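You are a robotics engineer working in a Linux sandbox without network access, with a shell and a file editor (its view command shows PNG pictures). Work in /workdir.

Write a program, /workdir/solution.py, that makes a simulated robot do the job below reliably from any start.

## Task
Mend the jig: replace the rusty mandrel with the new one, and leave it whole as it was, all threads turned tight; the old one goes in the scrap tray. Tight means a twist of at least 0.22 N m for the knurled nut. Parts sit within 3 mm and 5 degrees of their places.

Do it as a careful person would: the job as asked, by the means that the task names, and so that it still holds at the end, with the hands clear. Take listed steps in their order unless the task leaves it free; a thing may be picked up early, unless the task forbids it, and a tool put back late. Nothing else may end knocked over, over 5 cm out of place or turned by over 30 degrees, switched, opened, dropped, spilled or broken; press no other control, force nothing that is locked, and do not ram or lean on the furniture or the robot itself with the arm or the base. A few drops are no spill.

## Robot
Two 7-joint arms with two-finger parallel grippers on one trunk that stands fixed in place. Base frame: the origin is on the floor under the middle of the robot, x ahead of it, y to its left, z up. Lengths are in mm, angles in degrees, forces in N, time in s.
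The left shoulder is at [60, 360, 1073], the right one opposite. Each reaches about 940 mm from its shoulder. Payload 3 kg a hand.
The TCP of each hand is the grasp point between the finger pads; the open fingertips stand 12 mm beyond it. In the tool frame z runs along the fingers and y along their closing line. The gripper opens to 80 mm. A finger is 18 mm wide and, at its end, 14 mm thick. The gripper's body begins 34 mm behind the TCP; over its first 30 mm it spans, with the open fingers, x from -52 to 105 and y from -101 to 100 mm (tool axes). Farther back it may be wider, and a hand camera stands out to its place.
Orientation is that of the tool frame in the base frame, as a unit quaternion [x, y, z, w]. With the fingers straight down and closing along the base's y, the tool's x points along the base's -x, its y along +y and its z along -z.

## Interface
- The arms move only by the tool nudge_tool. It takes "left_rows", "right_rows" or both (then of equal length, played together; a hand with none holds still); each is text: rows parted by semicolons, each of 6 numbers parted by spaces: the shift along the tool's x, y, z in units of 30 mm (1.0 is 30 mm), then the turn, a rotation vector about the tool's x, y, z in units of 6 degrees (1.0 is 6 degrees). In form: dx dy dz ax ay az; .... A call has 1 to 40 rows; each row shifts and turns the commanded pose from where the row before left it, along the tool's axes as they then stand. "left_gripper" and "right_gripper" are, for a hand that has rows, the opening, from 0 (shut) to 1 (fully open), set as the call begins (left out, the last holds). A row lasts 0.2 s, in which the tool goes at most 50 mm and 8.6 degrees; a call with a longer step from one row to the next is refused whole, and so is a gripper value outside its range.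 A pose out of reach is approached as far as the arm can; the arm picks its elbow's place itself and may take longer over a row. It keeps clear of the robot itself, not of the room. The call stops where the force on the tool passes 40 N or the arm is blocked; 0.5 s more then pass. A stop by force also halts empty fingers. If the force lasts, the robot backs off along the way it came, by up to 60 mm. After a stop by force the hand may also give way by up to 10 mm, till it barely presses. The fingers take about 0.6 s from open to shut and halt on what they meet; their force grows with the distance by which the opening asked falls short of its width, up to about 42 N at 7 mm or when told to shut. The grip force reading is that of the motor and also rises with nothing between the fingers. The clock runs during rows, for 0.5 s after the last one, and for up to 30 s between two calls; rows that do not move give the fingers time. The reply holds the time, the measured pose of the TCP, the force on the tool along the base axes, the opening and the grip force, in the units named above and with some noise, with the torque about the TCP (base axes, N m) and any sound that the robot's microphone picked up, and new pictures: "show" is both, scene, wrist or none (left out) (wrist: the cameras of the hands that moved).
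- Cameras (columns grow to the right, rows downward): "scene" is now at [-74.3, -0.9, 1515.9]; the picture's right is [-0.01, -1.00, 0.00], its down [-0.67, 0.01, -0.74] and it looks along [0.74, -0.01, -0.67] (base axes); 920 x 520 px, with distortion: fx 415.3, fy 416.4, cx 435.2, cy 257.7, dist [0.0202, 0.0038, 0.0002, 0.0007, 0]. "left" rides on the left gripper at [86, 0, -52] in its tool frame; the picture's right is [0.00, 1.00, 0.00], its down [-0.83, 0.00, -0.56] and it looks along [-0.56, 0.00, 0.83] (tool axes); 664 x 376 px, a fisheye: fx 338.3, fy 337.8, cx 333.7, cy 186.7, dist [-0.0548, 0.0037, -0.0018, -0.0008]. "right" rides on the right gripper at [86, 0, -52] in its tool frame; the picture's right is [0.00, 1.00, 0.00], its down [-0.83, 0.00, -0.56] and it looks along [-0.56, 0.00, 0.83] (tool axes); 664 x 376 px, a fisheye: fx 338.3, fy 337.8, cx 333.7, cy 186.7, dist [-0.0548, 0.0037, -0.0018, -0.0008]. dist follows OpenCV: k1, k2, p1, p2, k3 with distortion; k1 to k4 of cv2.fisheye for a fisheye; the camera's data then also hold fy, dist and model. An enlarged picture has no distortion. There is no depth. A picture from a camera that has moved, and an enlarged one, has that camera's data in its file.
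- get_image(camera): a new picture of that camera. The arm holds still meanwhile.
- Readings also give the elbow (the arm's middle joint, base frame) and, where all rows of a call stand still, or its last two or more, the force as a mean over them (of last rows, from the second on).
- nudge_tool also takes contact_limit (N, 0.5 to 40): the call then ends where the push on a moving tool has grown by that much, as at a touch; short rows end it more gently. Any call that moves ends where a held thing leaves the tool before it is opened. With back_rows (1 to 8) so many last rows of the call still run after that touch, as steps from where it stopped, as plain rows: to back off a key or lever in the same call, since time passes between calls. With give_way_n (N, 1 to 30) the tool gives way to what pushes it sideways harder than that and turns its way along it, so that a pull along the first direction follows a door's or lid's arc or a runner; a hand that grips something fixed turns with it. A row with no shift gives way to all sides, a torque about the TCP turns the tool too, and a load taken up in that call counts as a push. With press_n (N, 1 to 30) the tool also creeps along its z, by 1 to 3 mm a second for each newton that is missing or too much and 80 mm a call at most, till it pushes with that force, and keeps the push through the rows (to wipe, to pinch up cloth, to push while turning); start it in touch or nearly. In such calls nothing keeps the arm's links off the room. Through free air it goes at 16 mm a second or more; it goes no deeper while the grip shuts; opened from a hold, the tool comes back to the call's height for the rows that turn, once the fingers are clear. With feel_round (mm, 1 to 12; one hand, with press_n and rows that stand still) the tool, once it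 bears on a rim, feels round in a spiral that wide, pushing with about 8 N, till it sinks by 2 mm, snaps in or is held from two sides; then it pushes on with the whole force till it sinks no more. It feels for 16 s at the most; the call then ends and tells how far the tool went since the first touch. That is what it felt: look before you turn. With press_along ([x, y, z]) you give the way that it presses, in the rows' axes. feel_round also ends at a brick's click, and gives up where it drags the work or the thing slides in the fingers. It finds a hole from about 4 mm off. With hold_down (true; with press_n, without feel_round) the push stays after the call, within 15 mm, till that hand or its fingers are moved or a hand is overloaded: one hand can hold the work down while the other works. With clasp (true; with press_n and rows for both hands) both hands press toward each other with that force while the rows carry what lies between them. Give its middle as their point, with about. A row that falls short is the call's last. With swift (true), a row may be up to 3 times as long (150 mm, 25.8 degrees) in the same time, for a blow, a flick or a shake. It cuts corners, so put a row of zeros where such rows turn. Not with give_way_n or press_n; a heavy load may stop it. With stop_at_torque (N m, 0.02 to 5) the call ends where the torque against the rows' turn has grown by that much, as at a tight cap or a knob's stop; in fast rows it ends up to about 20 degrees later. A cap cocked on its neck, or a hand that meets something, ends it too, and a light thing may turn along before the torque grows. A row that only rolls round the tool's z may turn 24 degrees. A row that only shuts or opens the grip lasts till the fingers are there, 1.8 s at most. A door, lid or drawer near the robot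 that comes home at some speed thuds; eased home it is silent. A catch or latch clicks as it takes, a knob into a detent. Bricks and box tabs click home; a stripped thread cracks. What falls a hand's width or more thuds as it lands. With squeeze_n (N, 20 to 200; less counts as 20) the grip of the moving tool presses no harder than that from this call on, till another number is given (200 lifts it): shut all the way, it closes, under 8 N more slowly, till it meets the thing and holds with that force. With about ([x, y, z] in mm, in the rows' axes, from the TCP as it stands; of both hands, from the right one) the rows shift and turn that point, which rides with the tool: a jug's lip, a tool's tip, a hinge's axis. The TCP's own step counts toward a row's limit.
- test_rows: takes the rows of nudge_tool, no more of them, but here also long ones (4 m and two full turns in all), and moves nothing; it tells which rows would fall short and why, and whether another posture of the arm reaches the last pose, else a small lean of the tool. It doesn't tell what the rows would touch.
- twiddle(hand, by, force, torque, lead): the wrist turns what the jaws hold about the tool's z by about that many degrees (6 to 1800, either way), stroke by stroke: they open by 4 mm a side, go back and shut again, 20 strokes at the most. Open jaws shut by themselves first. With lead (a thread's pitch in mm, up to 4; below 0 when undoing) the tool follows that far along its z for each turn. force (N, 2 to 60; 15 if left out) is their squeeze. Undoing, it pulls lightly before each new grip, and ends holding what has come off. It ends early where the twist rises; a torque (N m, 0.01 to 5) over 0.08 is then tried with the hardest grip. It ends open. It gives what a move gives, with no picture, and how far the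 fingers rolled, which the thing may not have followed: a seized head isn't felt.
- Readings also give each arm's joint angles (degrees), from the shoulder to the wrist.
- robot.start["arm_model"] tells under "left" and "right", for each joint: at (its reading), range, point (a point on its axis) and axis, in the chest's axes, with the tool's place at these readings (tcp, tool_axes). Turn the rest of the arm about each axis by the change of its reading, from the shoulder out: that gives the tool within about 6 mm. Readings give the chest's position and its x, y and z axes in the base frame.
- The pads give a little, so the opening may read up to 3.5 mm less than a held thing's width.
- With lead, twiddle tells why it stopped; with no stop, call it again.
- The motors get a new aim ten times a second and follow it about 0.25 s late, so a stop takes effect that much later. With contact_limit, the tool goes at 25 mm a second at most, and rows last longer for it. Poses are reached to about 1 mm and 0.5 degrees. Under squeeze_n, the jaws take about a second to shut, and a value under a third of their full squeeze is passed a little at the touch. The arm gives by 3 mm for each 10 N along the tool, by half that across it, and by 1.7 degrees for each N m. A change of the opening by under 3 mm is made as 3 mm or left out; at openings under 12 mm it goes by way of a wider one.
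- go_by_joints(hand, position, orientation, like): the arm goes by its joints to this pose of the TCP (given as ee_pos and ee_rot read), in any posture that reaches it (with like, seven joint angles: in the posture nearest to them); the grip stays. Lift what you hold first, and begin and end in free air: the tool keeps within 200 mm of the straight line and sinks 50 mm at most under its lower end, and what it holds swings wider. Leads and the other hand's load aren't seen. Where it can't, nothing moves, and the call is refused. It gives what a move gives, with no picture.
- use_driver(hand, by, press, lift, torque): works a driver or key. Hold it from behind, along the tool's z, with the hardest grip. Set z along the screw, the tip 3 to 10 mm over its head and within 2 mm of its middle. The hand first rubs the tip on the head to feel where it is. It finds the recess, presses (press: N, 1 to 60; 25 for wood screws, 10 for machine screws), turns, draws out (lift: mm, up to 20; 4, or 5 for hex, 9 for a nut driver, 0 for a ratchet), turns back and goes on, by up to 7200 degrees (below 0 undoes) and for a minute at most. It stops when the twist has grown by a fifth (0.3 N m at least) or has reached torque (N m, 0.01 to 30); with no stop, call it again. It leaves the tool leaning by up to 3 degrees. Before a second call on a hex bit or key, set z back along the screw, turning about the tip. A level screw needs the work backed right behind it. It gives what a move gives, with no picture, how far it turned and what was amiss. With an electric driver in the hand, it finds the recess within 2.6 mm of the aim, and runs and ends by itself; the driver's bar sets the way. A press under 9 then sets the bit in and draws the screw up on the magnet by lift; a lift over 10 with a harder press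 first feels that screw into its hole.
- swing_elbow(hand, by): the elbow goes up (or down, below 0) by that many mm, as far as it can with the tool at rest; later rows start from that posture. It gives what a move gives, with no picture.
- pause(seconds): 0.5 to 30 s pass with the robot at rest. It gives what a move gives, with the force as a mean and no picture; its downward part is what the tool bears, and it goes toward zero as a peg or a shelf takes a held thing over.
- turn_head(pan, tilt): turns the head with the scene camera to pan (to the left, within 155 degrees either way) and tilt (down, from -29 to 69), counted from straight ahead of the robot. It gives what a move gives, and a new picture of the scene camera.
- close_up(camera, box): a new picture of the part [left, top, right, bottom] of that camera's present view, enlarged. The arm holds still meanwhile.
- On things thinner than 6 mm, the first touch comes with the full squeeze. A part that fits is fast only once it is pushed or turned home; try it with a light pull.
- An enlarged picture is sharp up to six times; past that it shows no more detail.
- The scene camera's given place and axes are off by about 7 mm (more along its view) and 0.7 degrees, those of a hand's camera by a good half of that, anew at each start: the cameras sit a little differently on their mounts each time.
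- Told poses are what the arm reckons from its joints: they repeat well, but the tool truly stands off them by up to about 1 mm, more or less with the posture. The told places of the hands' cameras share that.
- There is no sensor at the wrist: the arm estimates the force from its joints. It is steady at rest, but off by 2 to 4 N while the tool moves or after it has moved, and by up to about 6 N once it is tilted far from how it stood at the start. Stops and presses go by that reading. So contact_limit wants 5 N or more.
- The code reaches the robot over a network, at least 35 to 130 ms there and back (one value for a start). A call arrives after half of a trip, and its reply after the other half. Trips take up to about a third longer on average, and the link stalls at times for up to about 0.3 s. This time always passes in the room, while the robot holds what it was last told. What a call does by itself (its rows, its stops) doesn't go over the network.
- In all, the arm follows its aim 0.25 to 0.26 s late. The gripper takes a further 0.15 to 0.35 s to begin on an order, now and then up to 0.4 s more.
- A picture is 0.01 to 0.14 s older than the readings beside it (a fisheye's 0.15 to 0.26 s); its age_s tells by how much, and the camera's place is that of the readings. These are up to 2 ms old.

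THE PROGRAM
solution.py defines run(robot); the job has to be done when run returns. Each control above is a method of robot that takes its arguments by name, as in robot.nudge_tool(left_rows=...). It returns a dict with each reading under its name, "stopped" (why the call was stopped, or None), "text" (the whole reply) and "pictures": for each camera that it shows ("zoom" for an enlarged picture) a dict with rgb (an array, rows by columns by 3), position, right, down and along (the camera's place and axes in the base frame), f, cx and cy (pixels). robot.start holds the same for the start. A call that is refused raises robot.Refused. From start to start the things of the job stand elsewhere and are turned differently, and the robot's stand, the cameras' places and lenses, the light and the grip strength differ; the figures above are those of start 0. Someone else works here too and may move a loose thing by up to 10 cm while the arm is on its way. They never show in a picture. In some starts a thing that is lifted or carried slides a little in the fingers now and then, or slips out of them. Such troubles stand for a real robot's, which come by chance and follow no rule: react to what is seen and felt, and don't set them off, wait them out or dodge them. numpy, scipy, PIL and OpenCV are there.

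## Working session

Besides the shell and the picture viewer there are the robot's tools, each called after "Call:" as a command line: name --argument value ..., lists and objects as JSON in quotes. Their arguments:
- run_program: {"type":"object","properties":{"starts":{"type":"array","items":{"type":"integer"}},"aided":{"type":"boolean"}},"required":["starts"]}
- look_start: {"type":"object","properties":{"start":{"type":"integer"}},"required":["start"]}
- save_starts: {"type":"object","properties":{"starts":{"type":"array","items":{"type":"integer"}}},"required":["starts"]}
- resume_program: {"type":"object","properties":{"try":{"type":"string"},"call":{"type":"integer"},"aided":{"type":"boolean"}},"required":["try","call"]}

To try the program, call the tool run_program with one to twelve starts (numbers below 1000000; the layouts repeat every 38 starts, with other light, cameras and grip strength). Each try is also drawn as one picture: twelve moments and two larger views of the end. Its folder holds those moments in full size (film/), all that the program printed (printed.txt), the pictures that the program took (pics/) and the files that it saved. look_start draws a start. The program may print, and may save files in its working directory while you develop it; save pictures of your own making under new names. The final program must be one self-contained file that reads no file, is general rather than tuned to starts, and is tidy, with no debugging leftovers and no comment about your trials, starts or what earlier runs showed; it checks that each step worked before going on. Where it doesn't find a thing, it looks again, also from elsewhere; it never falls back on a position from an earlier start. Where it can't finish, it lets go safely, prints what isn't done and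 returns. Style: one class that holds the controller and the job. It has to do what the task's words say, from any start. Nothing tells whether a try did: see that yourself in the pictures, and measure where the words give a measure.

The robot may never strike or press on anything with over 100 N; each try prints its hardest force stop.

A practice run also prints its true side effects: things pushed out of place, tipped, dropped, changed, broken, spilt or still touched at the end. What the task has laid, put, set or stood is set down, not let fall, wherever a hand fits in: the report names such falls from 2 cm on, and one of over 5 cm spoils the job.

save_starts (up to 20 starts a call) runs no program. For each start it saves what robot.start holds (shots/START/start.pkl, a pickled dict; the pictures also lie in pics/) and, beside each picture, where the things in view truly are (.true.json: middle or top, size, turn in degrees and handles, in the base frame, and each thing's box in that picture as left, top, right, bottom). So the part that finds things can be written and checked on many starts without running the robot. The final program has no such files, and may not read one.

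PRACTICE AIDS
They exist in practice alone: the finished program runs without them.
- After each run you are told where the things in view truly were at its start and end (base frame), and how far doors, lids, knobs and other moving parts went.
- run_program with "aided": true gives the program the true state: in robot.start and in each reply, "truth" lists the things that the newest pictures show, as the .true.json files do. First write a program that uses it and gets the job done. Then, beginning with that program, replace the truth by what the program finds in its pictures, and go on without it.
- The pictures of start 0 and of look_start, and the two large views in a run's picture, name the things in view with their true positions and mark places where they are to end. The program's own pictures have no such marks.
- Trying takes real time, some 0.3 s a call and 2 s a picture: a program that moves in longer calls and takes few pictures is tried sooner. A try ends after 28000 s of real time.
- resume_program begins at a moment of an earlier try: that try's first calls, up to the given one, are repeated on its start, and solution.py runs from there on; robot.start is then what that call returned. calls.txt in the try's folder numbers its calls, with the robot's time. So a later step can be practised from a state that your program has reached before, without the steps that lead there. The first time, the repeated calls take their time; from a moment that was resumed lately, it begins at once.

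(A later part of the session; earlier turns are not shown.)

```bash
cd /workdir; grep -l "drag\|NUT_TOUCH\|32.3" dev/e*.py; cat dev/e16.py dev/e15.py; ls runs | tr '\n' ' '
```

```text
dev/e9.py
def run(robot):
    d=Dev(robot);J=np.array([785,-80,764.]);h='left'
    st0=None
    def show(tag,n,h='right'):
        L=dict(d.last);d.cam(h);t=truth(d.last).get(n) or {'centre':0,'yaw':0,'tilt':0}
        print(tag,L['time_s'],d.meas(h)[0],t['centre'],t['yaw'],t['tilt'],'w',L[h+'_grip_width'],np.round(L[h+'_joint angles']).astype(int),(L['stopped'] or '')[30:90])
    d.move(h,[690,330,810],side(22,20));d.move(h,[690,330,768]);show('aside','knurled nut',h)
    h='right'
    def view(az,dip,up,dist,aim,rad=100):
        Q=side(az,dip,up);c=np.array(aim)-Q@np.array([-.56,0,.83])*dist-Q@[86,0,-52]
        if up: d.joints(h,c,Q,like=[30,50,0,90,-130,40,-25])
        else: d.move(h,c,Q,mm=45)
        d.grip(h,80,2);d.zoom(h,aim,rad)
    C=J+[0,0,10]
    Q=side(-10,20);f=side(-10,0)[:,2];H=np.array([785,-80,818.])-Q[:,2]*3
    d.move(h,H-f*45+[0,0,100],Q);d.move(h,H-f*45,grip=30);d.zoom(h,J,60);d.move(h,H,mm=10,contact_limit=10);d.grip(h,0,1);show('old','rusty mandrel')
    d.move(h,H+[0,0,26],mm=6);d.move(h,[680,10,844]);d.move(h,[680,60,815]);show('side','rusty mandrel')
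    d.move(h,[680,60,745],side(-90,110),deg=6);show('flat','rusty mandrel');d.zoom('scene',[680,60,730],100)
    d.move(h,[680,60,728],mm=2,contact_limit=6);show('down','rusty mandrel');d.grip(h,30,1);d.move(h,[680,90,830]);show('left','rusty mandrel');d.zoom(h,[680,70,725],85)
    d.move(h,[680,0,960],side(-60,95))
    M=np.array([661,-192,798.]);az=-9;Q=side(az,20);f=side(az,0)[:,2];H2=M+[0,0,8]-Q[:,2]*3
    d.joints(h,H2-f*40+[0,0,130],Q,like=[30,50,0,90,-130,40,-25]);d.zoom(h,J,90)
    d.move(h,H2-f*40);d.zoom(h,M-[0,0,20],60);d.move(h,H2,mm=10,contact_limit=10);d.grip(h,0,1);d.move(h,H2+[0,0,36],mm=6);show('new','new mandrel');d.zoom(h,M+[0,0,55],25)
    Q=side(-10,20);d.move(h,H+[-60,-20,24],Q);d.move(h,H+[0,0,22],mm=15);show('over','new mandrel');d.zoom(h,J+[0,0,30],60)
def run(robot):
    d=Dev(robot);D=side(0,90,False)
    d.both(([450,380,1020],D),([450,-380,1020],D))
    d.upd(robot.turn_head(pan=0,tilt=42))
    T=d.T;J=np.array(T['knurled nut']['centre']);M=np.array(T['new mandrel']['centre']);base={}
    def show(tag):
        o=[]
        for h,n in (('left','paper rest'),('right','new mandrel')):
            p,R=d.meas(h);t=d.T[n];v=t['centre']-p;v0=base.setdefault(n,v)
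            o.append('%s %d w%.1f'%(np.round(v-v0).astype(int),t['tilt'],d.last[h+'_grip_width']))
        print(tag,d.last['time_s'],*o,(d.last['stopped'] or '')[:20])
    th=np.radians(25);R=frame([0,-np.sin(th),-np.cos(th)],[0,1,0]);G=J+[0,46,27.5]
    az=np.degrees(np.arctan2(M[1]+360,M[0]-60))-24;Q=side(az,20);f=side(az,0)[:,2];H=M+[0,0,8]-Q[:,2]*3
    d.move('left',G+[0,30,140],R,mm=45,grip=62);d.zoom('left',J+[0,0,10],110)
    d.move('left',G+[0,0,30]);d.move('left',G,mm=10);d.grip('left',0,1);d.move('left',G+[0,0,115],mm=15);d.move('left',G+[-100,120,115])
    h='right';d.joints(h,H-f*40+[0,0,110],Q,like=[30,50,0,90,-130,40,-25]);d.zoom(h,M-[0,0,30],90)
    M2=np.array(d.T['new mandrel']['centre']);H=H+M2-M
    d.move(h,H-f*40,grip=30);d.zoom(h,M2,70);M3=np.array(d.T['new mandrel']['centre']);H=H+M3-M2
    d.move(h,H,mm=10,contact_limit=10);print('moved',M3-M,np.round(d.last['right_joint angles']).astype(int),np.round(d.meas(h)[0]-H,1));d.grip(h,0,1,show='wrist');d.cam('left');show('g')
    G=G+[-100,120,115]
    d.both((G,R),(H+[0,0,60],Q),mm=12,show='wrist');show('l')
    for k in range(4):
        d.both((G+[-60,60,0],R),(H+[-80,-60,80],Q),mm=10,show='wrist');show('c')
        d.both((G,R),(H+[0,0,60],Q),mm=10,show='wrist');show('b')
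    d.upd(robot.pause(seconds=10));d.cam('left');d.cam('right');d.cam('scene');show('e');print(d.T['new mandrel']['centre'],d.T['paper rest']['centre'])
003_start0 004_start0 005_start0 006_start0 007_start0 008_start0 009_start0 010_start0 011_start0 012_start0 013_start1 013_start16 013_start17 013_start2 013_start22 013_start3 013_start4 013_start5 013_start6 013_start7 013_start8 013_start9 014_start0 014_start1 014_start22 015_start22 016_start22 017_start22 018_start10 018_start11 018_start12 018_start13 018_start14 018_start15 018_start18 018_start19 018_start2 018_start3 018_start4 018_start6 019_start22 020_start22 021_start22 022_start22 023_start0 023_start1 023_start16 023_start23 023_start4 023_start9 024_start0 024_start16 024_start2 024_start22 025_start0 025_start16 025_start2 025_start22 
```

```bash
cd /workdir; for s in 2 16 22; do echo == $s; grep -B3 "resists" runs/025_start$s/log.txt | grep -E "nudge . 1[0-9] |resists" | cut -c1-150 | head -8; grep -E "TROUBLE|face_nut" runs/025_start$s/log.txt | cut -c1-150| head -8; done
```

```text
== 2
207  397.3    nudge l 16  -> [703.5 -27.  762.5] w 4.2 F [-10.6   0.    1.1] q [  74   75  -51   83 -136   16   19]
209  403.5 resists False
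237  457.2    nudge l 17  -> [703.  -30.4 762.8] w 4.2 F [-10.8  -4.1  -1.4] q [  74   75  -51   83 -136   15   19]
239  463.6 resists False
267  512.0    nudge l 17  -> [702.9 -29.3 762.6] w 4.2 F [-12.9  -3.   -1.5] q [  74   75  -51   83 -136   15   18]
269  518.6 resists False
297  560.0    nudge l 16  -> [702.9 -29.7 762.6] w 4.2 F [-13.8  -4.4  -2.3] q [  75   76  -52   83 -136   15   20]
299  566.1 resists False
 50   86.1 face_nut ('left', np.int64(-10))
173  320.4 face_nut ('left', np.int64(-10))
329  612.8 TROUBLE the nut does not come tight
342  628.4 face_nut ('left', np.int64(-6))
492  905.1 TROUBLE the nut does not come tight
505  920.5 face_nut ('left', np.int64(-8))
590 1075.0 TROUBLE the left hand did not get to its goal (it fell short)
603 1090.7 face_nut ('left', np.int64(-12))
== 16
295  547.7    nudge l 16  -> [702.2 -34.1 762.7] w 2.9 F [-17.6  -4.3  -0.4] q [  76   78  -54   82 -135   14   22]
297  553.9 resists False
401  719.8    nudge l 16  -> [702.2 -35.7 763.9] w 4.0 F [-18.   -6.3   0.4] q [  76   78  -54   82 -130   12   18]
403  726.1 resists False
431  771.2    nudge l 17  -> [702.  -35.5 763.4] w 4.0 F [-18.9  -5.9  -1.5] q [  75   76  -53   82 -130   14   17]
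433  777.5 resists False
 50   87.5 face_nut ('left', np.int64(-10))
 95  194.3 TROUBLE it found no way there; nothing moved
 98  200.1 TROUBLE it found no way there; nothing moved
101  206.2 TROUBLE it found no way there; nothing moved
104  212.1 TROUBLE it found no way there; nothing moved
185  344.8 face_nut ('left', np.int64(-8))
216  418.6 TROUBLE the left hand did not get to its goal (it fell short)
229  433.7 face_nut ('left', np.int64(-10))
== 22
372  620.0    nudge l 16  -> [753.  -82.5 762.4] w 5.0 F [-18.3  -2.7  -1.2] q [  52   72  -26   67 -106   26  -31]
374  626.3 resists False
 56  102.9 face_nut ('left', np.int64(-10))
225  370.7 TROUBLE the new mandrel is not where it was expected
300  482.0 face_nut ('left', np.int64(-8))
331  556.1 TROUBLE the left hand did not get to its goal (stopped in row 3 (left hand): the force on the tool passed its limit at 41 N (the readings a
344  571.6 face_nut ('left', np.int64(-2))
399  672.6 TROUBLE the left hand did not get to its goal (it fell short)
412  687.9 face_nut ('left', np.int64(-10))
437  733.7 TROUBLE the left hand did not get to its goal (stopped in row 2 (left hand): the force on the tool passed its limit at 40 N (the readings a
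```

```bash
cd /workdir; cat dev/e9.py; for r in 009 010 011 012; do echo == $r; diff <(sed -n '/^def run/,$p' runs/${r}_start0/solution.py) <(sed -n '/^def run/,$p' dev/e9.py) >/dev/null && cat runs/${r}_start0/printed.txt; done; sed -n 1,106p dev/lib.py | grep -n "def side" -A8
```

```text
import time
def run(robot):
    d=Dev(robot);J=np.array([785,-30,764.]);h='right'
    def at(az,dz=0,back=0,left=0):
        R=side(az,20);a=np.radians(az);f=np.array([np.cos(a),np.sin(a),0])
        return J+[0,left,3+dz]-f*(3+back),R
    def arc(a,b,step,dz=0):
        n=int(np.ceil(abs(b-a)/step));return [at(a+(b-a)*k/n,dz) for k in range(1,n+1)]
    def nut():
        d.cam(h);t=truth(d.last)['knurled nut'];print('   nut',t['centre'],t['yaw'],t['tilt'],'real',round(time.time()-t0));return t['centre'][2]-764
    def sync(): d.cmd[h]=d.meas(h)
    t0=time.time();b=29.3
    d.grip(h,42,1);d.move(h,*at(0,-3,34));d.grip(h,0,1);sync()
    def drag(de,sg):
        d.move(h,*at(0,-3,33,-sg*9));d.say(h,'free')
        d.move(h,*at(0,-3,b-de,-sg*9),mm=3);d.say(h,'press %g'%de)
        for y in (-7,-5,-3,-1,2,6):
            d.play(h,[at(0,-3,b-de,sg*y)]);d.say(h,'  y %d'%y)
        d.move(h,*at(0,-3,33,sg*6));sync();nut()
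    drag(3,1);drag(6,1);drag(9,1)
    d.move(h,*at(0,-3,36));d.grip(h,42,1);d.move(h,*at(6),mm=10);sync()
    d.play(h,arc(6,-14,1),stop_at_torque=0.2);d.say(h,'free turn');d.move(h,*at(6))
    d.grip(h,0,1)
    for tq in (0.2,0.35,0.5):
        d.play(h,arc(6,-14,1),stop_at_torque=tq);d.say(h,'tq %g'%tq);print(d.last['stopped']);nut()
        d.grip(h,42,1);sync();d.move(h,*at(6));d.grip(h,0,1)
    d.grip(h,42,1);d.move(h,*at(0,-3,34));d.grip(h,0,1);sync()
    drag(9,-1)
== 009
== 010
== 011
== 012
free t 187.9 [748.9 -39.1 763.5] err [-0.1 -0.1 -0.5] [-0.22 -0.37 -0.29] F [2.1, 1.7, -4.5] T [-0.36, -0.74, -0.67] w 0.0 31.7 q [  40   58  -14   88 -132   36  -18] 
press 3 t 189.1 [753.3 -38.6 763.8] err [-2.4  0.4 -0.2] [-0.22 -0.37 -0.29] F [-4.8, -0.4, -3.8] T [-0.38, -0.93, -0.67] w 0.0 32.0 q [  40   58  -14   86 -132   36  -18] 
  y -7 t 190.0 [753.4 -38.5 763.7] err [-2.3 -1.5 -0.3] [-0.31 -0.37 -0.36] F [-7.3, -4.4, -2.6] T [-0.35, -0.93, -0.7] w 0.0 31.7 q [  40   58  -14   86 -132   36  -18] 
  y -5 t 190.8 [753.  -37.9 763.7] err [-2.7 -2.9 -0.3] [-0.24 -0.46 -0.45] F [-6.7, -6.6, -2.9] T [-0.31, -0.92, -0.7] w 0.0 31.5 q [  40   58  -14   86 -132   36  -18] 
  y -3 t 191.6 [753.2 -37.1 763.6] err [-2.5 -4.1 -0.4] [-0.27 -0.37 -0.61] F [-9.6, -9.8, -2.1] T [-0.29, -1.03, -0.66] w 0.0 31.9 q [  40   59  -14   86 -131   36  -19] 
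  y -1 t 192.5 [752.5 -33.9 763.3] err [-3.2 -2.9 -0.7] [-0.24 -0.3  -0.45] F [-8.0, -5.1, -5.8] T [-0.36, -1.05, -0.85] w 0.0 31.4 q [  40   59  -13   86 -131   36  -19] 
  y 2 t 193.3 [752.6 -33.8 762.8] err [-3.1 -5.8 -1.2] [-0.3  -0.3  -0.77] F [-9.3, -9.9, -4.6] T [-0.33, -1.09, -0.91] w 0.0 31.4 q [  40   59  -13   86 -130   36  -20] 
  y 6 t 194.2 [752.9 -33.3 762.3] err [-2.8 -9.3 -1.7] [-0.36 -0.37 -1.09] F [-12.4, -18.3, -1.9] T [-0.27, -1.02, -0.89] w 0.0 31.7 q [  40   59  -13   86 -130   36  -20] 
   nut [785.0, -30.0, 764.0] -132.0 0 real 32
free t 196.2 [749.1 -38.5 764.6] err [0.1 0.5 0.6] [0.31 0.11 0.36] F [1.2, 0.7, -4.5] T [-0.39, -0.72, -0.59] w 0.0 31.9 q [  40   58  -14   88 -134   35  -17] 
press 6 t 197.6 [753.7 -38.8 765.1] err [-5.   0.2  1.1] [0.31 0.2  0.36] F [-12.9, -3.0, -2.3] T [-0.39, -0.96, -0.49] w 0.0 32.0 q [  39   58  -14   86 -133   35  -17] 
  y -7 t 198.5 [753.8 -38.7 765.1] err [-4.9 -1.7  1.1] [0.35 0.11 0.1 ] F [-14.3, -6.5, -1.7] T [-0.39, -0.97, -0.53] w 0.0 32.4 q [  39   58  -14   86 -133   35  -17] 
  y -5 t 199.3 [753.9 -38.6 765. ] err [-4.8 -3.6  1. ] [0.41 0.11 0.01] F [-15.8, -10.0, -0.9] T [-0.36, -0.98, -0.59] w 0.0 32.0 q [  39   58  -14   86 -133   35  -18] 
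  y -3 t 200.2 [753.9 -38.5 765. ] err [-4.8 -5.5  1. ] [ 0.38  0.11 -0.15] F [-17.3, -13.6, 0.1] T [-0.35, -0.99, -0.61] w 0.0 31.2 q [  39   58  -14   86 -132   35  -18] 
  y -1 t 201.0 [753.9 -38.4 765. ] err [-4.8 -7.4  1. ] [ 0.36 -0.05 -0.31] F [-18.6, -17.0, 0.4] T [-0.32, -1.0, -0.66] w 0.0 31.8 q [  39   58  -13   86 -132   35  -18] 
  y 2 t 201.8 [752.9 -34.4 763.7] err [-5.8 -6.4 -0.3] [ 0.29  0.11 -0.22] F [-16.8, -13.7, -1.1] T [-0.28, -0.94, -0.61] w 0.0 31.2 q [  40   59  -13   86 -132   35  -19] 
  y 6 t 202.7 [752.7 -33.3 762.8] err [-6.  -9.3 -1.2] [ 0.21  0.2  -0.69] F [-17.9, -21.1, -0.6] T [-0.26, -0.93, -0.66] w 0.0 31.5 q [  40   59  -13   86 -131   35  -19] 
   nut [785.0, -30.0, 764.0] -133.0 0 real 59
free t 204.5 [749.2 -38.8 763.3] err [ 0.2  0.2 -0.7] [-0.2   0.11  0.28] F [0.7, 1.2, -5.1] T [-0.35, -0.83, -0.7] w 0.0 32.0 q [  40   58  -14   88 -133   35  -18] 
press 9 t 206.2 [754.  -38.5 764.4] err [-7.7  0.5  0.4] [-0.17  0.11  0.44] F [-20.7, -6.9, 1.9] T [-0.22, -1.04, -0.34] w 0.0 31.4 q [  39   58  -14   86 -133   35  -18] 
  y -7 t 207.0 [754.  -38.4 764.3] err [-7.7 -1.4  0.3] [-0.1  -0.05  0.35] F [-21.9, -8.7, 2.5] T [-0.25, -1.05, -0.41] w 0.0 31.4 q [  39   58  -14   86 -133   35  -18] 
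  y -5 t 207.8 [754.1 -38.4 764.3] err [-7.6 -3.4  0.3] [-0.13 -0.05  0.19] F [-23.2, -12.3, 3.2] T [-0.21, -1.08, -0.44] w 0.0 31.9 q [  39   58  -14   86 -133   35  -18] 
  y -3 t 208.7 [754.  -38.3 764.3] err [-7.7 -5.3  0.3] [-0.09 -0.05 -0.07] F [-22.2, -15.4, 3.6] T [-0.21, -1.09, -0.48] w 0.0 32.2 q [  39   58  -14   86 -132   35  -18] 
  y -1 t 209.5 [754.1 -38.2 764.3] err [-7.6 -7.2  0.3] [-0.12 -0.05 -0.23] F [-25.7, -19.3, 4.9] T [-0.18, -1.11, -0.55] w 0.0 31.6 q [  39   59  -14   86 -132   35  -19] 
  y 2 t 210.4 [753.7 -37.5 764.1] err [-8.  -9.5  0.1] [-0.15 -0.05 -0.38] F [-24.9, -22.5, 2.8] T [-0.18, -1.08, -0.58] w 0.0 31.2 q [  40   59  -14   86 -131   35  -19] 
  y 6 t 211.2 [752.9 -33.4 762.5] err [-8.8 -9.4 -1.5] [-0.27  0.11 -0.61] F [-24.9, -22.9, 2.2] T [-0.2, -1.04, -0.59] w 0.0 31.5 q [  40   59  -13   86 -130   35  -20] 
   nut [785.0, -30.0, 764.0] -133.0 0 real 84
free turn t 218.1 [781.8 -29.9 767.4] err [0. 0. 0.] [0. 0. 0.] F [2.2, 1.2, -6.5] T [-0.29, -1.04, -0.44] w 42.5 0.2 q [  37   62  -13   78 -134   31  -19] stopped in row 6 (right hand): the torque grew by the amount asked; the commanded pose is 
tq 0.2 t 221.9 [781.6 -30.6 767.3] err [0. 0. 0.] [0. 0. 0.] F [0.7, -0.2, -9.1] T [-0.05, -1.34, -0.51] w 35.4 42.1 q [  36   62  -13   78 -139   30  -16] stopped in row 3 (right hand): the torque grew by the amount asked; the commanded pose is 
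stopped in row 3 (right hand): the torque grew by the amount asked; the commanded pose is now the measured one
   nut [785.0, -30.0, 764.0] -133.0 0 real 109
tq 0.35 t 226.9 [782.6 -30.3 767.3] err [0. 0. 0.] [0. 0. 0.] F [1.5, -0.6, -5.8] T [-0.2, -0.95, -0.59] w 35.4 42.1 q [  36   62  -13   78 -140   30  -16] stopped in row 3 (right hand): the torque grew by the amount asked; the commanded pose is 
stopped in row 3 (right hand): the torque grew by the amount asked; the commanded pose is now the measured one
   nut [785.0, -30.0, 764.0] -133.0 0 real 124
tq 0.5 t 237.2 [783.1 -29.6 767.5] err [ 1.01 -0.33  0.5 ] [-0.35  0.13  0.7 ] F [4.7, -2.2, -6.8] T [-0.22, -0.95, -0.33] w 34.5 39.0 q [  38   64  -11   76 -108   40  -37] 
None
   nut [785.0, -30.0, 764.0] -135.0 0 real 147
free t 246.8 [748.7 -21.4 763.5] err [-0.3 -0.4 -0.5] [-0.15  0.2  -0.38] F [2.5, 0.5, -6.3] T [-0.26, -0.9, -0.46] w 0.0 33.0 q [  41   59  -14   85 -129   35  -20] 
press 9 t 248.4 [754.  -20.7 763.9] err [-7.7  0.3 -0.1] [-0.08  0.2  -0.48] F [-17.6, -4.1, -0.1] T [-0.41, -0.94, -0.73] w 0.0 32.7 q [  41   60  -14   84 -128   34  -21] 
  y -7 t 249.3 [754.  -20.8 763.9] err [-7.7  2.2 -0.1] [-0.08  0.36 -0.48] F [-16.8, -0.7, -0.4] T [-0.4, -0.91, -0.7] w 0.0 32.1 q [  41   60  -14   84 -128   34  -21] 
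  y -5 t 250.1 [754.  -20.8 763.9] err [-7.7  4.2 -0.1] [-0.06  0.27 -0.32] F [-15.5, 2.7, -1.1] T [-0.41, -0.89, -0.59] w 0.0 32.5 q [  41   60  -14   84 -129   34  -21] 
  y -3 t 250.9 [753.8 -20.9 763.9] err [-7.9  6.1 -0.1] [0.   0.36 0.  ] F [-14.1, 6.4, -1.7] T [-0.41, -0.87, -0.53] w 0.0 32.4 q [  41   60  -14   84 -129   34  -20] 
  y -1 t 251.8 [753.7 -21.  763.9] err [-8.   8.  -0.1] [0.03 0.36 0.16] F [-12.8, 9.9, -2.5] T [-0.4, -0.89, -0.48] w 0.0 32.5 q [  41   60  -14   84 -130   34  -20] 
  y 2 t 252.7 [753.5 -22.  764.1] err [-8.2 10.   0.1] [0.08 0.36 0.48] F [-10.8, 14.2, -2.6] T [-0.46, -0.78, -0.47] w 0.0 32.2 q [  41   60  -14   84 -130   34  -20] 
  y 6 t 253.5 [753.  -25.4 763.6] err [-8.7 10.6 -0.4] [0.02 0.36 0.57] F [-12.2, 14.6, -4.2] T [-0.46, -0.97, -0.47] w 0.0 32.4 q [  41   59  -14   85 -131   34  -19] 
   nut [785.0, -30.0, 764.0] -134.0 0 real 179
9:def side(az,dip,cam_up=True):
10-    a,d=np.radians([az,dip])
11-    z=np.array([np.cos(a)*np.cos(d),np.sin(a)*np.cos(d),-np.sin(d)])
12-    x=np.array([np.cos(a)*np.sin(d),np.sin(a)*np.sin(d),np.cos(d)])
13-    return frame(z,x if cam_up else -x)
14-class Kin:
15-    def __init__(s,start,hand):
16-        m=start['arm_model'][hand]
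17-        s.at=np.array(m['at']);s.rng=np.array(m['range']);C=np.array(start['chest axes']).T;c=np.array(start['chest position'])
```

```bash
cd /workdir; cut -c1-200 runs/025_start2/log.txt | sed -n '172,212p'
```

```text
173  320.4 face_nut ('left', np.int64(-10))
174  320.4    nudge l 1 {'left_gripper': 0.06} -> [688.3 -22.2 793.4] w 5.3 F [2.8 1.2 0.4] q [  68   60  -41   91 -138   18    6]
175  321.6    nudge l 3  -> [694.7 -38.6 763.5] w 5.3 F [ 4.8  1.3 -1.5] q [  68   66  -40   86 -133   23    5]
176  322.8    nudge l 40  -> [695.6 -38.3 763.6] w 5.3 F [ 3.7  1.  -0.2] q [  67   66  -39   86 -133   23    4]
177  331.4    nudge l 1  -> [695.8 -39.4 763.7] w 5.3 F [ 5.  -0.1 -0.9] q [  67   66  -39   86 -133   23    4]
178  332.2    nudge l 40  -> [694.3 -38.7 763.2] w 5.3 F [ 4.9  1.3 -1.9] q [  68   67  -40   87 -133   22    5]
179  340.8    nudge l 1  -> [694.9 -39.  763.1] w 5.3 F [ 5.1  0.4 -1.1] q [  68   67  -40   86 -133   22    5]
180  341.6    nudge l 40  -> [695.3 -38.6 763.7] w 5.3 F [ 4.3  1.5 -0.8] q [  68   67  -40   86 -133   22    5]
181  350.2    nudge l 1  -> [695.2 -38.8 763.9] w 5.3 F [ 3.5  0.3 -0.3] q [  68   67  -40   86 -133   22    5]
182  351.0    nudge l 40  -> [695.  -38.6 763.3] w 5.3 F [ 3.5  0.6 -1.4] q [  68   67  -41   86 -133   22    5]
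183  359.6    nudge l 1  -> [694.8 -39.1 763.4] w 5.3 F [ 4.4  1.2 -2. ] q [  68   67  -40   86 -134   22    6]
184  360.4    nudge l 8  -> [695.3 -38.6 763.6] w 5.3 F [ 3.8  1.7 -2.2] q [  68   67  -41   86 -133   22    5]
185  362.6    nudge l 3  -> [687.7 -21.8 789.7] w 5.3 F [ 5.3  0.6 -3. ] q [  70   62  -42   92 -138   23    9]
186  363.8    nudge l 1 {'left_gripper': 0.54} -> [687.7 -21.8 789.8] w 43.3 F [ 5.2  0.5 -3. ] q [  70   62  -42   92 -138   23    9]
188  366.1 locate jig OK [0.75] [733.1 -29.1 719.3] tilt 0.3 yaw 0.1 moved [0.2 0. ] sd [0.1 0.1 0.1 0.1 0.1 0.1] 
188  366.1 locate nut OK [0.97] [733.4 -29.3 764.1] tilt 4.1 yaw -9.1 moved [5.1 0.2] sd [0.1 0.1 0.3 0.3 0.4 0.4] err [-1.6  0.7 -0.9] true yaw -148.0 tilt 0
188  366.1 gauge 0.8
189  366.1    nudge l 1 {'left_gripper': 0.54} -> [687.7 -21.8 789.8] w 43.3 F [ 5.2  0.6 -2.9] q [  70   62  -42   92 -138   23    9]
190  367.8    nudge l 16 {'contact_limit': 8} -> [727.8 -28.8 767.1] w 43.3 F [ 3.3  0.5 -1.5] q [  64   69  -40   80 -135   20    5]
191  371.6    nudge l 5  -> [729.5 -29.9 768.2] w 43.3 F [ 4.8 -1.  -2.4] q [ 66  71 -43  81 -91  22 -28]
192  373.2    nudge l 1 {'left_gripper': 0.0} -> [729.  -30.8 768.3] w 35.0 F [ 4.7 -1.5 -1.6] q [ 66  71 -43  81 -92  22 -27]
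193  374.9    nudge l 8  -> [729.1 -28.9 768. ] w 35.0 F [ 3.  -4.5 -1. ] q [  66   72  -45   79 -134   17    9]
194  377.2    nudge l 1 {'left_gripper': 0.54} -> [729.1 -29.  768. ] w 42.9 F [ 2.2 -0.5 -1. ] q [  66   72  -45   79 -134   17    9]
195  378.8    nudge l 4  -> [728.1 -28.  768.9] w 42.9 F [ 4.8  0.8 -2.6] q [ 69  73 -47  82 -88  18 -27]
196  380.2    nudge l 1 {'left_gripper': 0.0} -> [727.2 -30.8 768.8] w 35.3 F [ 5.6 -4.9 -1.8] q [ 69  73 -47  81 -88  18 -26]
197  381.4    nudge l 8  -> [727.2 -28.8 768.7] w 35.3 F [ 0.  -4.7 -0.4] q [  69   75  -49   78 -134   15   14]
198  383.6    nudge l 1 {'left_gripper': 0.54} -> [727.2 -28.8 768.7] w 43.3 F [ 4.3 -0.5 -2.4] q [  69   75  -49   78 -134   15   14]
199  385.2    nudge l 4  -> [731.2 -26.6 767.5] w 43.3 F [ 3.6 -0.9 -1.8] q [ 71  76 -52  81 -83  15 -27]
200  386.6    nudge l 1 {'left_gripper': 0.0} -> [730.4 -30.7 767.7] w 35.0 F [ 5.  -6.  -1.9] q [ 71  77 -52  81 -83  15 -27]
201  387.8    nudge l 8  -> [730.3 -29.3 767.8] w 35.0 F [ 10.7 -10.2  -2.5] q [  71   77  -52   77 -133   13   17]
202  390.1    nudge l 1 {'left_gripper': 0.54} -> [730.3 -29.3 767.8] w 42.9 F [ 4.5  0.  -2.4] q [  70   77  -52   77 -133   13   17]
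203  392.4    nudge l 1  -> [727.3 -24.7 768.4] w 43.3 F [ 4.6 -2.4 -1.5] q [  71   76  -52   78 -135   13   18]
204  393.2    nudge l 4  -> [687.  -19.8 783.3] w 42.9 F [ 4.3  1.6 -1.5] q [  77   70  -52   90 -138   17   20]
205  394.6    nudge l 1 {'left_gripper': 0.06} -> [687.  -19.9 783.4] w 4.2 F [ 4.2  1.5 -1.4] q [  77   70  -52   90 -138   16   20]
206  396.0    nudge l 3  -> [696.4 -32.1 763.9] w 4.2 F [ 3.7  1.  -0.1] q [  76   75  -52   84 -135   16   19]
207  397.3    nudge l 16  -> [703.5 -27.  762.5] w 4.2 F [-10.6   0.    1.1] q [  74   75  -51   83 -136   16   19]
208  401.1    nudge l 4  -> [689.7 -34.4 764.4] w 4.2 F [ 4.3  1.1 -2.5] q [  77   74  -51   86 -134   16   18]
209  402.5    nudge l 2  -> [685.8 -21.8 783.7] w 4.2 F [ 4.9  1.5 -1.9] q [  78   71  -52   90 -139   16   22]
209  403.5 resists False
210  403.5    nudge l 1 {'left_gripper': 0.06} -> [686.1 -21.6 783.6] w 4.2 F [ 4.4  0.7 -1.5] q [  78   71  -52   90 -139   16   22]
211  404.3    nudge l 3  -> [695.1 -38.9 763.4] w 4.2 F [ 4.   0.6 -1.1] q [  76   76  -52   83 -132   14   17]
```

```bash
cd /workdir; for s in 2 16 22; do echo == $s; awk '/===== take_nut_off/{f=1} /===== \[.old/{f=0} f' runs/025_start$s/log.txt | grep -v "locate jig" | sed -n '8,60p' | sed -e 's/ q \[[^]]*\]//' -e 's/ (left hand): the force on the tool//' -e 's/tilt.*err/err/' | cut -c1-150; done
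```

```text
== 2
 49   84.6 locate nut OK [0.97] [733.6 -29.2 763. ] err [-1.4  0.8 -1. ] true yaw -90.0 tilt 0
 50   84.6    nudge l 1  -> [687.  -21.3 785. ] w 42.6 F [ 3.3 -0.1 -0.4]
 50   86.1 face_nut ('left', np.int64(-10))
 51   86.1    nudge l 1 {'left_gripper': 0.54} -> [687.1 -21.4 785. ] w 42.6 F [ 3.3 -0.1 -0.5]
 52   87.0    nudge l 16 {'contact_limit': 8} -> [729.5 -28.7 766.8] w 42.6 F [ 2.8 -0.2 -1.1]
 53   90.7    nudge l 1  -> [729.6 -28.  767.6] w 42.6 F [ 4.3  0.2 -0.7]
 54   91.5    nudge l 1 {'left_gripper': 0.0} -> [729.1 -28.9 767.9] w 35.3 F [ 5.3 -2.  -1.3]
 55   93.2    nudge l 8  -> [728.9 -30.8 768.1] w 35.3 F [ 5.6 -3.6 -0.7]
 56   95.5    nudge l 1 {'left_gripper': 0.54} -> [728.9 -30.8 767.9] w 42.6 F [ 4.2  0.5 -2.6]
 57   97.1    nudge l 5  -> [728.5 -26.1 766.8] w 42.6 F [ 4.8  1.6 -1.3]
 58   98.8    nudge l 4  -> [687.7 -21.1 783.1] w 42.6 F [ 3.  -0.6 -0.4]
 59  100.2    nudge l 1 {'left_gripper': 0.06} -> [687.4 -21.4 782.3] w 4.9 F [ 3.6 -0.1 -2.7]
 60  101.4    nudge l 3  -> [700.7  -7.  763.6] w 4.9 F [ 1.4  0.9 -1.3]
 61  102.5    nudge l 40  -> [703.5 -26.  763.7] w 4.9 F [ 2.6  1.2 -1.2] stopped in row 38 passed its limit at 40 N (the readings are from after the 
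 62  110.6    nudge l 2  -> [700.3  -7.5 764.1] w 4.9 F [ 2.7  0.1 -1.9]
 63  111.6    nudge l 40  -> [700.5  -6.5 763.5] w 4.9 F [ 3.9 -1.5 -1.8]
 64  120.2    nudge l 1  -> [700.7  -6.4 763.5] w 4.9 F [ 4.2 -1.2 -2. ]
 65  121.2    nudge l 40  -> [700.3  -8.5 763. ] w 4.9 F [ 3.9 -0.1 -1.9]
 66  129.8    nudge l 1  -> [700.3  -6.3 763.7] w 4.9 F [ 4.4  1.1 -2. ]
 67  130.6    nudge l 40  -> [700.4  -7.6 763.8] w 4.9 F [ 4.3 -0.8 -0.8]
 68  139.2    nudge l 3  -> [687.  -20.5 782.5] w 4.9 F [ 2.9  1.3 -2.6]
 69  140.4    nudge l 1 {'left_gripper': 0.54} -> [687.  -20.5 782.5] w 42.9 F [ 2.8  1.3 -2.5]
 71  142.7 locate nut OK [0.96] [733.6 -29.3 768.4] err [-1.4  0.7 -1.6] true yaw 166.0 tilt 0
 71  142.7 gauge 5.0
 72  142.7    nudge l 15 {'contact_limit': 8} -> [729.5 -27.8 773.4] w 42.9 F [ 3.2  0.9 -0.2]
 73  147.0    nudge l 1 {'left_gripper': 0.0} -> [729.3 -29.  773.3] w 35.0 F [ 1.7 -0.8 -0.8]
 74  149.1    nudge l 5 {'contact_limit': 7} -> [729.3 -29.  773.3] w 35.0 F [ 3.4 -1.7  0.1] stopped in row 3 changed by as much as was asked; the co
 75  150.4    nudge l 1  -> [729.3 -29.  773.3] w 35.0 F [ 1.1 -1.1  0. ]
 76  151.2    nudge l 5 {'contact_limit': 10} -> [729.3 -29.  773.3] w 35.0 F [ 3.9 -2.8 -0.9] stopped in row 4 changed by as much as was asked; the c
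 77  152.6    nudge l 1 {'left_gripper': 0.57} -> [730.1 -27.8 773.6] w 46.0 F [ 4.   0.5 -2.9]
 78  154.2    nudge l 5  -> [687.9 -21.1 789. ] w 46.0 F [ 4.4  1.5 -0.9]
 79  155.8    nudge l 1 {'left_gripper': 0.06} -> [688. -21. 789.] w 6.1 F [ 4.4  1.6 -0.9]
 80  157.2    nudge l 3  -> [700.4  -7.4 763.5] w 6.1 F [ 3.3  1.6 -0.5]
 81  158.4    nudge l 40  -> [700.8  -7.4 764.1] w 6.1 F [ 3.5  0.6 -1.8]
 82  167.0    nudge l 1  -> [699.6  -7.  763.1] w 6.1 F [ 4.3  1.3 -0.4]
 83  167.8    nudge l 16  -> [700.9  -7.2 764.7] w 6.1 F [ 3.6  0.1 -3.1]
 84  171.6    nudge l 3  -> [686.9 -21.  787.3] w 6.1 F [ 4.2  0.9 -1.7]
 85  173.0    nudge l 1 {'left_gripper': 0.54} -> [686.9 -21.  787.2] w 42.9 F [ 4.3  0.9 -1.5]
 87  175.2 locate nut OK [0.97] [734.  -29.3 768.9] err [-1.   0.7 -1.1] true yaw 17.0 tilt 0
 87  175.2 gauge 5.7
 88  175.2    nudge l 15 {'contact_limit': 8} -> [728.8 -28.3 773. ] w 42.9 F [ 4.2  1.4 -1.8]
 89  179.6    nudge l 1 {'left_gripper': 0.0} -> [728.7 -28.3 773.1] w 35.0 F [ 2.9  0.1 -1.7]
 90  181.1    nudge l 5 {'contact_limit': 7} -> [729.2 -28.5 782.9] w 35.0 F [ 3.1 -0.1 -3.6]
 91  183.8 plan_held nut (26, 19, array([608.1, 329.6, 769.7]), 'z[ 81  47 -34] x[30 17 94]', array([  63,   52,  -45,  128, -123,   36,   11])) 0.3s
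 93  183.8    nudge l 40  -> [608.1 329.8 769.5] w 35.0 F [ 3.9 -0.5 -1.3]
== 16
 49   86.0 locate nut OK [1.0] [733.  -32.1 763.6] err [-2.  -2.1 -0.4] true yaw -90.0 tilt 0
 50   86.0    nudge l 1  -> [686.7 -24.  785.6] w 42.8 F [ 0.   2.1 -2.3]
 50   87.5 face_nut ('left', np.int64(-10))
 51   87.5    nudge l 1 {'left_gripper': 0.54} -> [686.8 -24.  785.5] w 42.8 F [ 0.   2.1 -2.2]
 52   88.2    nudge l 16 {'contact_limit': 8} -> [728.7 -30.9 767.5] w 42.8 F [-0.1  2.  -1.4]
 53   92.0    nudge l 1  -> [728.7 -32.  767.7] w 42.8 F [ 0.1  1.9 -1.3]
 54   92.8    nudge l 1 {'left_gripper': 0.0} -> [729.2 -29.5 767.6] w 35.6 F [ 1.2  4.8 -0.1]
 55   93.9    nudge l 8  -> [729.4 -31.2 767.8] w 35.3 F [ 0.9  8.2 -0.9]
 56   96.1    nudge l 1 {'left_gripper': 0.54} -> [729.4 -31.3 767.9] w 43.6 F [-0.5  1.7 -1.3]
 57   97.7    nudge l 5  -> [726.7 -33.4 767.4] w 44.3 F [ 0.9  5.4 -1.8]
 58   99.3    nudge l 4  -> [686.3 -25.3 783.7] w 43.6 F [ 0.7  2.  -2.7]
 59  100.7    nudge l 1 {'left_gripper': 0.06} -> [686.2 -24.8 783.5] w 5.0 F [ 0.6  2.  -2.3]
 60  102.0    nudge l 3  -> [700.7  -9.9 764.3] w 5.0 F [-1.1  2.2 -2.2]
 61  103.4    nudge l 40  -> [699.8 -10.8 763.7] w 5.0 F [ 0.1  0.4 -1.1]
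 62  111.9    nudge l 1  -> [700.4  -8.9 763.4] w 5.0 F [-0.1  0.7 -1.1]
 63  112.7    nudge l 40  -> [699.8 -10.8 763.9] w 5.0 F [ 0.5  0.4 -0.7]
 64  121.3    nudge l 1  -> [699.9  -9.5 763.9] w 5.0 F [ 0.1  0.  -1.6]
 65  122.0    nudge l 40  -> [700.2 -10.4 763.4] w 5.0 F [ 1.   1.9 -1.3]
 66  130.6    nudge l 1  -> [700.4  -9.1 763.2] w 5.0 F [ 0.7  1.8 -1.4]
 67  131.3    nudge l 40  -> [700.  -10.4 764.2] w 5.0 F [-0.4  0.3 -0.8]
 68  139.9    nudge l 3  -> [686.5 -23.9 782.9] w 5.0 F [ 0.5  2.6 -2. ]
 69  141.1    nudge l 1 {'left_gripper': 0.54} -> [686.5 -23.9 782.9] w 42.8 F [ 0.6  2.6 -1.8]
 71  143.5 locate nut OK [0.98] [733.2 -32.4 769.1] err [-1.8 -2.4 -0.9] true yaw -123.0 tilt 0
 71  143.5 gauge 5.5
 72  143.5    nudge l 15 {'contact_limit': 8} -> [729.1 -31.  773.6] w 42.8 F [-1.4  1.2 -1.4]
 73  147.8    nudge l 1 {'left_gripper': 0.0} -> [729.7 -29.6 773.9] w 35.3 F [-0.9  4.6 -0.9]
 74  149.4    nudge l 5 {'contact_limit': 7} -> [729.7 -29.6 773.9] w 35.3 F [-0.6  3.7 -1.5] stopped in row 3 changed by as much as was asked; the co
 75  150.6    nudge l 1  -> [729.7 -29.6 773.9] w 35.3 F [ 1.1  5.2 -1.5]
 76  151.4    nudge l 5 {'contact_limit': 10} -> [729.7 -29.6 773.9] w 35.3 F [-0.6  4.  -1.5] stopped in row 4 changed by as much as was asked; the c
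 77  152.8    nudge l 1 {'left_gripper': 0.58} -> [728.5 -31.7 774. ] w 46.1 F [ 1.1  1.6 -1.2]
 78  153.9    nudge l 6  -> [687.1 -23.9 789.6] w 46.1 F [ 1.5  2.  -1.7]
 79  155.7    nudge l 1 {'left_gripper': 0.06} -> [687.2 -23.9 789.7] w 4.3 F [ 1.5  1.9 -1.3]
 80  157.0    nudge l 3  -> [699.7  -9.9 762.8] w 4.3 F [-0.8  1.1 -0.8]
 81  158.2    nudge l 40  -> [700.4 -11.7 764.6] w 4.3 F [-0.6  0.3 -2.1]
 82  166.8    nudge l 1  -> [700.1  -9.9 763.4] w 4.3 F [-0.2  1.5 -1.6]
 83  167.7    nudge l 8  -> [700.5 -10.2 763.8] w 4.3 F [-0.6  0.3 -2.2]
 84  169.8    nudge l 3  -> [686.5 -23.8 788.9] w 4.3 F [ 0.4  2.  -1.3]
 85  171.0    nudge l 1 {'left_gripper': 0.54} -> [686.3 -23.7 787.9] w 43.2 F [ 0.5  2.1 -0.4]
 87  173.2 locate nut OK [0.98] [733.5 -32.3 769.4] err [-1.5 -2.3 -0.6] true yaw 56.0 tilt 0
 87  173.2 gauge 5.8
 88  173.2    nudge l 16 {'contact_limit': 8} -> [728.6 -30.9 774.1] w 43.2 F [-0.8  2.5 -0.6]
 89  177.7    nudge l 1 {'left_gripper': 0.0} -> [729.  -30.  774.1] w 34.9 F [ 0.   4.8 -0.1]
 90  179.4    nudge l 5 {'contact_limit': 7} -> [728.3 -31.  784.9] w 34.9 F [-0.3  2.3 -3.2]
 91  182.0 plan_held nut (27, 18, array([736.1, 329.6, 769.6]), 'z[ 81  47 -34] x[30 17 94]', array([  52,   63,  -47,  103, -116,   24,    2])) 0.3s
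 93  182.0    nudge l 40  -> [737.3 329.2 767.9] w 34.9 F [ 0.5  2.3 -1.2]
== 22
 53   98.3    nudge l 7  -> [738.4 -70.4 784.4] w 43.0 F [-0.5  1.4 -0.4]
 55  101.4 locate nut OK [0.98] [784.4 -78.2 763.9] err [-0.6  1.8 -0.1] true yaw -90.0 tilt 0
 56  101.4    nudge l 1  -> [738.3 -69.2 785.2] w 43.0 F [-2.1  0.1  1.5]
 56  102.9 face_nut ('left', np.int64(-10))
 57  102.9    nudge l 1 {'left_gripper': 0.54} -> [738.2 -69.4 785.4] w 43.0 F [-3.4 -0.3  0.6]
 58  103.7    nudge l 16 {'contact_limit': 8} -> [780.8 -77.4 768. ] w 43.0 F [-3.7  2.7  0.1]
 59  107.5    nudge l 1  -> [779.9 -77.3 767.3] w 43.0 F [-1.5  1.4 -1.7]
 60  108.3    nudge l 1 {'left_gripper': 0.0} -> [779.  -79.5 767.4] w 35.2 F [-1.4 -4.6 -1. ]
 61  110.0    nudge l 8  -> [778.8 -81.  767.5] w 35.0 F [-1.3 -6.1 -1.3]
 62  112.2    nudge l 1 {'left_gripper': 0.54} -> [778.8 -81.1 767.5] w 43.0 F [-2.1  1.5 -1.2]
 63  114.1    nudge l 4  -> [780.8 -76.  769.3] w 44.0 F [-0.8 -7.6  0. ]
 64  115.5    nudge l 4  -> [739.  -66.5 782.3] w 43.0 F [-1.8  0.3 -0.1]
 65  116.9    nudge l 1 {'left_gripper': 0.06} -> [739.  -66.5 783.4] w 4.2 F [-2.5  0.6 -0.1]
 66  118.3    nudge l 3  -> [751.2 -56.  763.4] w 4.2 F [-2.6  0.6  0.7]
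 67  119.5    nudge l 40  -> [754.3 -67.  764.1] w 2.8 F [-3.5  1.  -1.3] stopped in row 5 passed its limit at 40 N (the readings are from after the s
 68  121.1    nudge l 1  -> [751.9 -56.5 763.9] w 2.8 F [-1.7 -1.2  0. ]
 69  121.9    nudge l 40  -> [752.1 -55.6 763.6] w 2.8 F [-2.8 -1.6 -0.7]
 70  130.5    nudge l 1  -> [750.8 -55.9 764.7] w 2.8 F [-0.8  0.2 -0.3]
 71  131.3    nudge l 40  -> [752.  -56.4 763.3] w 2.8 F [-2.2  2.   0.2]
 72  139.9    nudge l 1  -> [751.9 -55.8 764.1] w 2.8 F [-2.7  0.1  0.2]
 73  140.7    nudge l 40  -> [753.2 -75.1 763.2] w 2.8 F [-3.3  2.6  0.4] stopped in row 22 passed its limit at 40 N (the readings are from after the 
 74  145.5    nudge l 3  -> [738.  -69.9 783.1] w 2.8 F [-2.4  0.7  0.8]
 75  146.7    nudge l 1 {'left_gripper': 0.54} -> [738.  -70.2 783.5] w 42.8 F [-2.2  0.1  0.6]
 77  149.2 locate nut OK [0.98] [784.4 -78.1 768.5] err [-0.6  1.9 -0.5] true yaw -69.0 tilt 0
 77  149.2 gauge 4.3
 78  149.2    nudge l 15 {'contact_limit': 8} -> [779.6 -77.2 772.6] w 42.8 F [-1.6  1.2 -0.5]
 79  153.5    nudge l 1 {'left_gripper': 0.0} -> [778.6 -79.6 772.7] w 34.5 F [-3.4 -2.8 -0.2]
 80  155.2    nudge l 5 {'contact_limit': 7} -> [778.6 -79.6 772.7] w 34.5 F [-4.5 -1.2 -0.3] stopped in row 3 changed by as much as was asked; the co
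 81  156.5    nudge l 1  -> [778.6 -79.6 772.7] w 34.5 F [-2.  -2.9  0.2]
 82  157.2    nudge l 5 {'contact_limit': 10} -> [778.6 -79.6 772.7] w 34.5 F [-4.6 -1.4  0.5] stopped in row 4 changed by as much as was asked; the c
 83  158.7    nudge l 1 {'left_gripper': 0.57} -> [780.3 -77.3 773.2] w 45.5 F [-2.   1.5  0.8]
 84  159.9    nudge l 5  -> [738.  -69.5 788.3] w 45.5 F [ 0.4  0.9 -0.2]
 85  161.4    nudge l 1 {'left_gripper': 0.06} -> [738.  -69.6 788.2] w 5.0 F [ 0.3  1.1 -0.5]
 86  162.7    nudge l 3  -> [751.7 -57.1 764.6] w 5.0 F [-3.5 -0.3 -0.4]
 87  163.8    nudge l 40  -> [751.4 -54.8 762.7] w 5.0 F [-1.4 -0.1  0.7]
 88  172.4    nudge l 1  -> [751.7 -56.5 764.3] w 5.0 F [-1.3  1.5  0.2]
 89  173.2    nudge l 32  -> [751.6 -55.5 763.8] w 5.0 F [-2.  -0.1  0.6]
 90  180.2    nudge l 3  -> [737.9 -70.2 788. ] w 5.0 F [-1.1  2.   0.5]
 91  181.4    nudge l 1 {'left_gripper': 0.54} -> [737.8 -70.7 788.2] w 43.0 F [0.  1.9 0. ]
 93  183.7 locate nut OK [0.97] [784.8 -78.4 769.8] err [-0.2  1.6 -0.2] true yaw 12.0 tilt 0
 93  183.7 gauge 5.8
 94  183.7    nudge l 15 {'contact_limit': 8} -> [780.1 -77.8 773.7] w 43.0 F [-2.9  0.3  0. ]
 95  188.0    nudge l 1 {'left_gripper': 0.0} -> [779.3 -79.5 773.7] w 35.0 F [-1.6 -2.2  0. ]
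 96  189.5    nudge l 5 {'contact_limit': 7} -> [780.2 -77.7 783.5] w 35.0 F [-2.3  0.5 -1.4]
 97  192.2 plan_held nut (24, 21, array([750.7, 329.6, 769.6]), 'z[ 81  47 -34] x[30 17 94]', array([  38,   56,  -33,  102, -120,   33,   -8])) 0.2s
 99  192.2    nudge l 40  -> [749.  330.1 786.8] w 35.0 F [-1.  -0.8 -1.5]
100  201.2    nudge l 2  -> [751.  329.1 770.1] w 35.0 F [-2.1 -1.1 -0.1]
```

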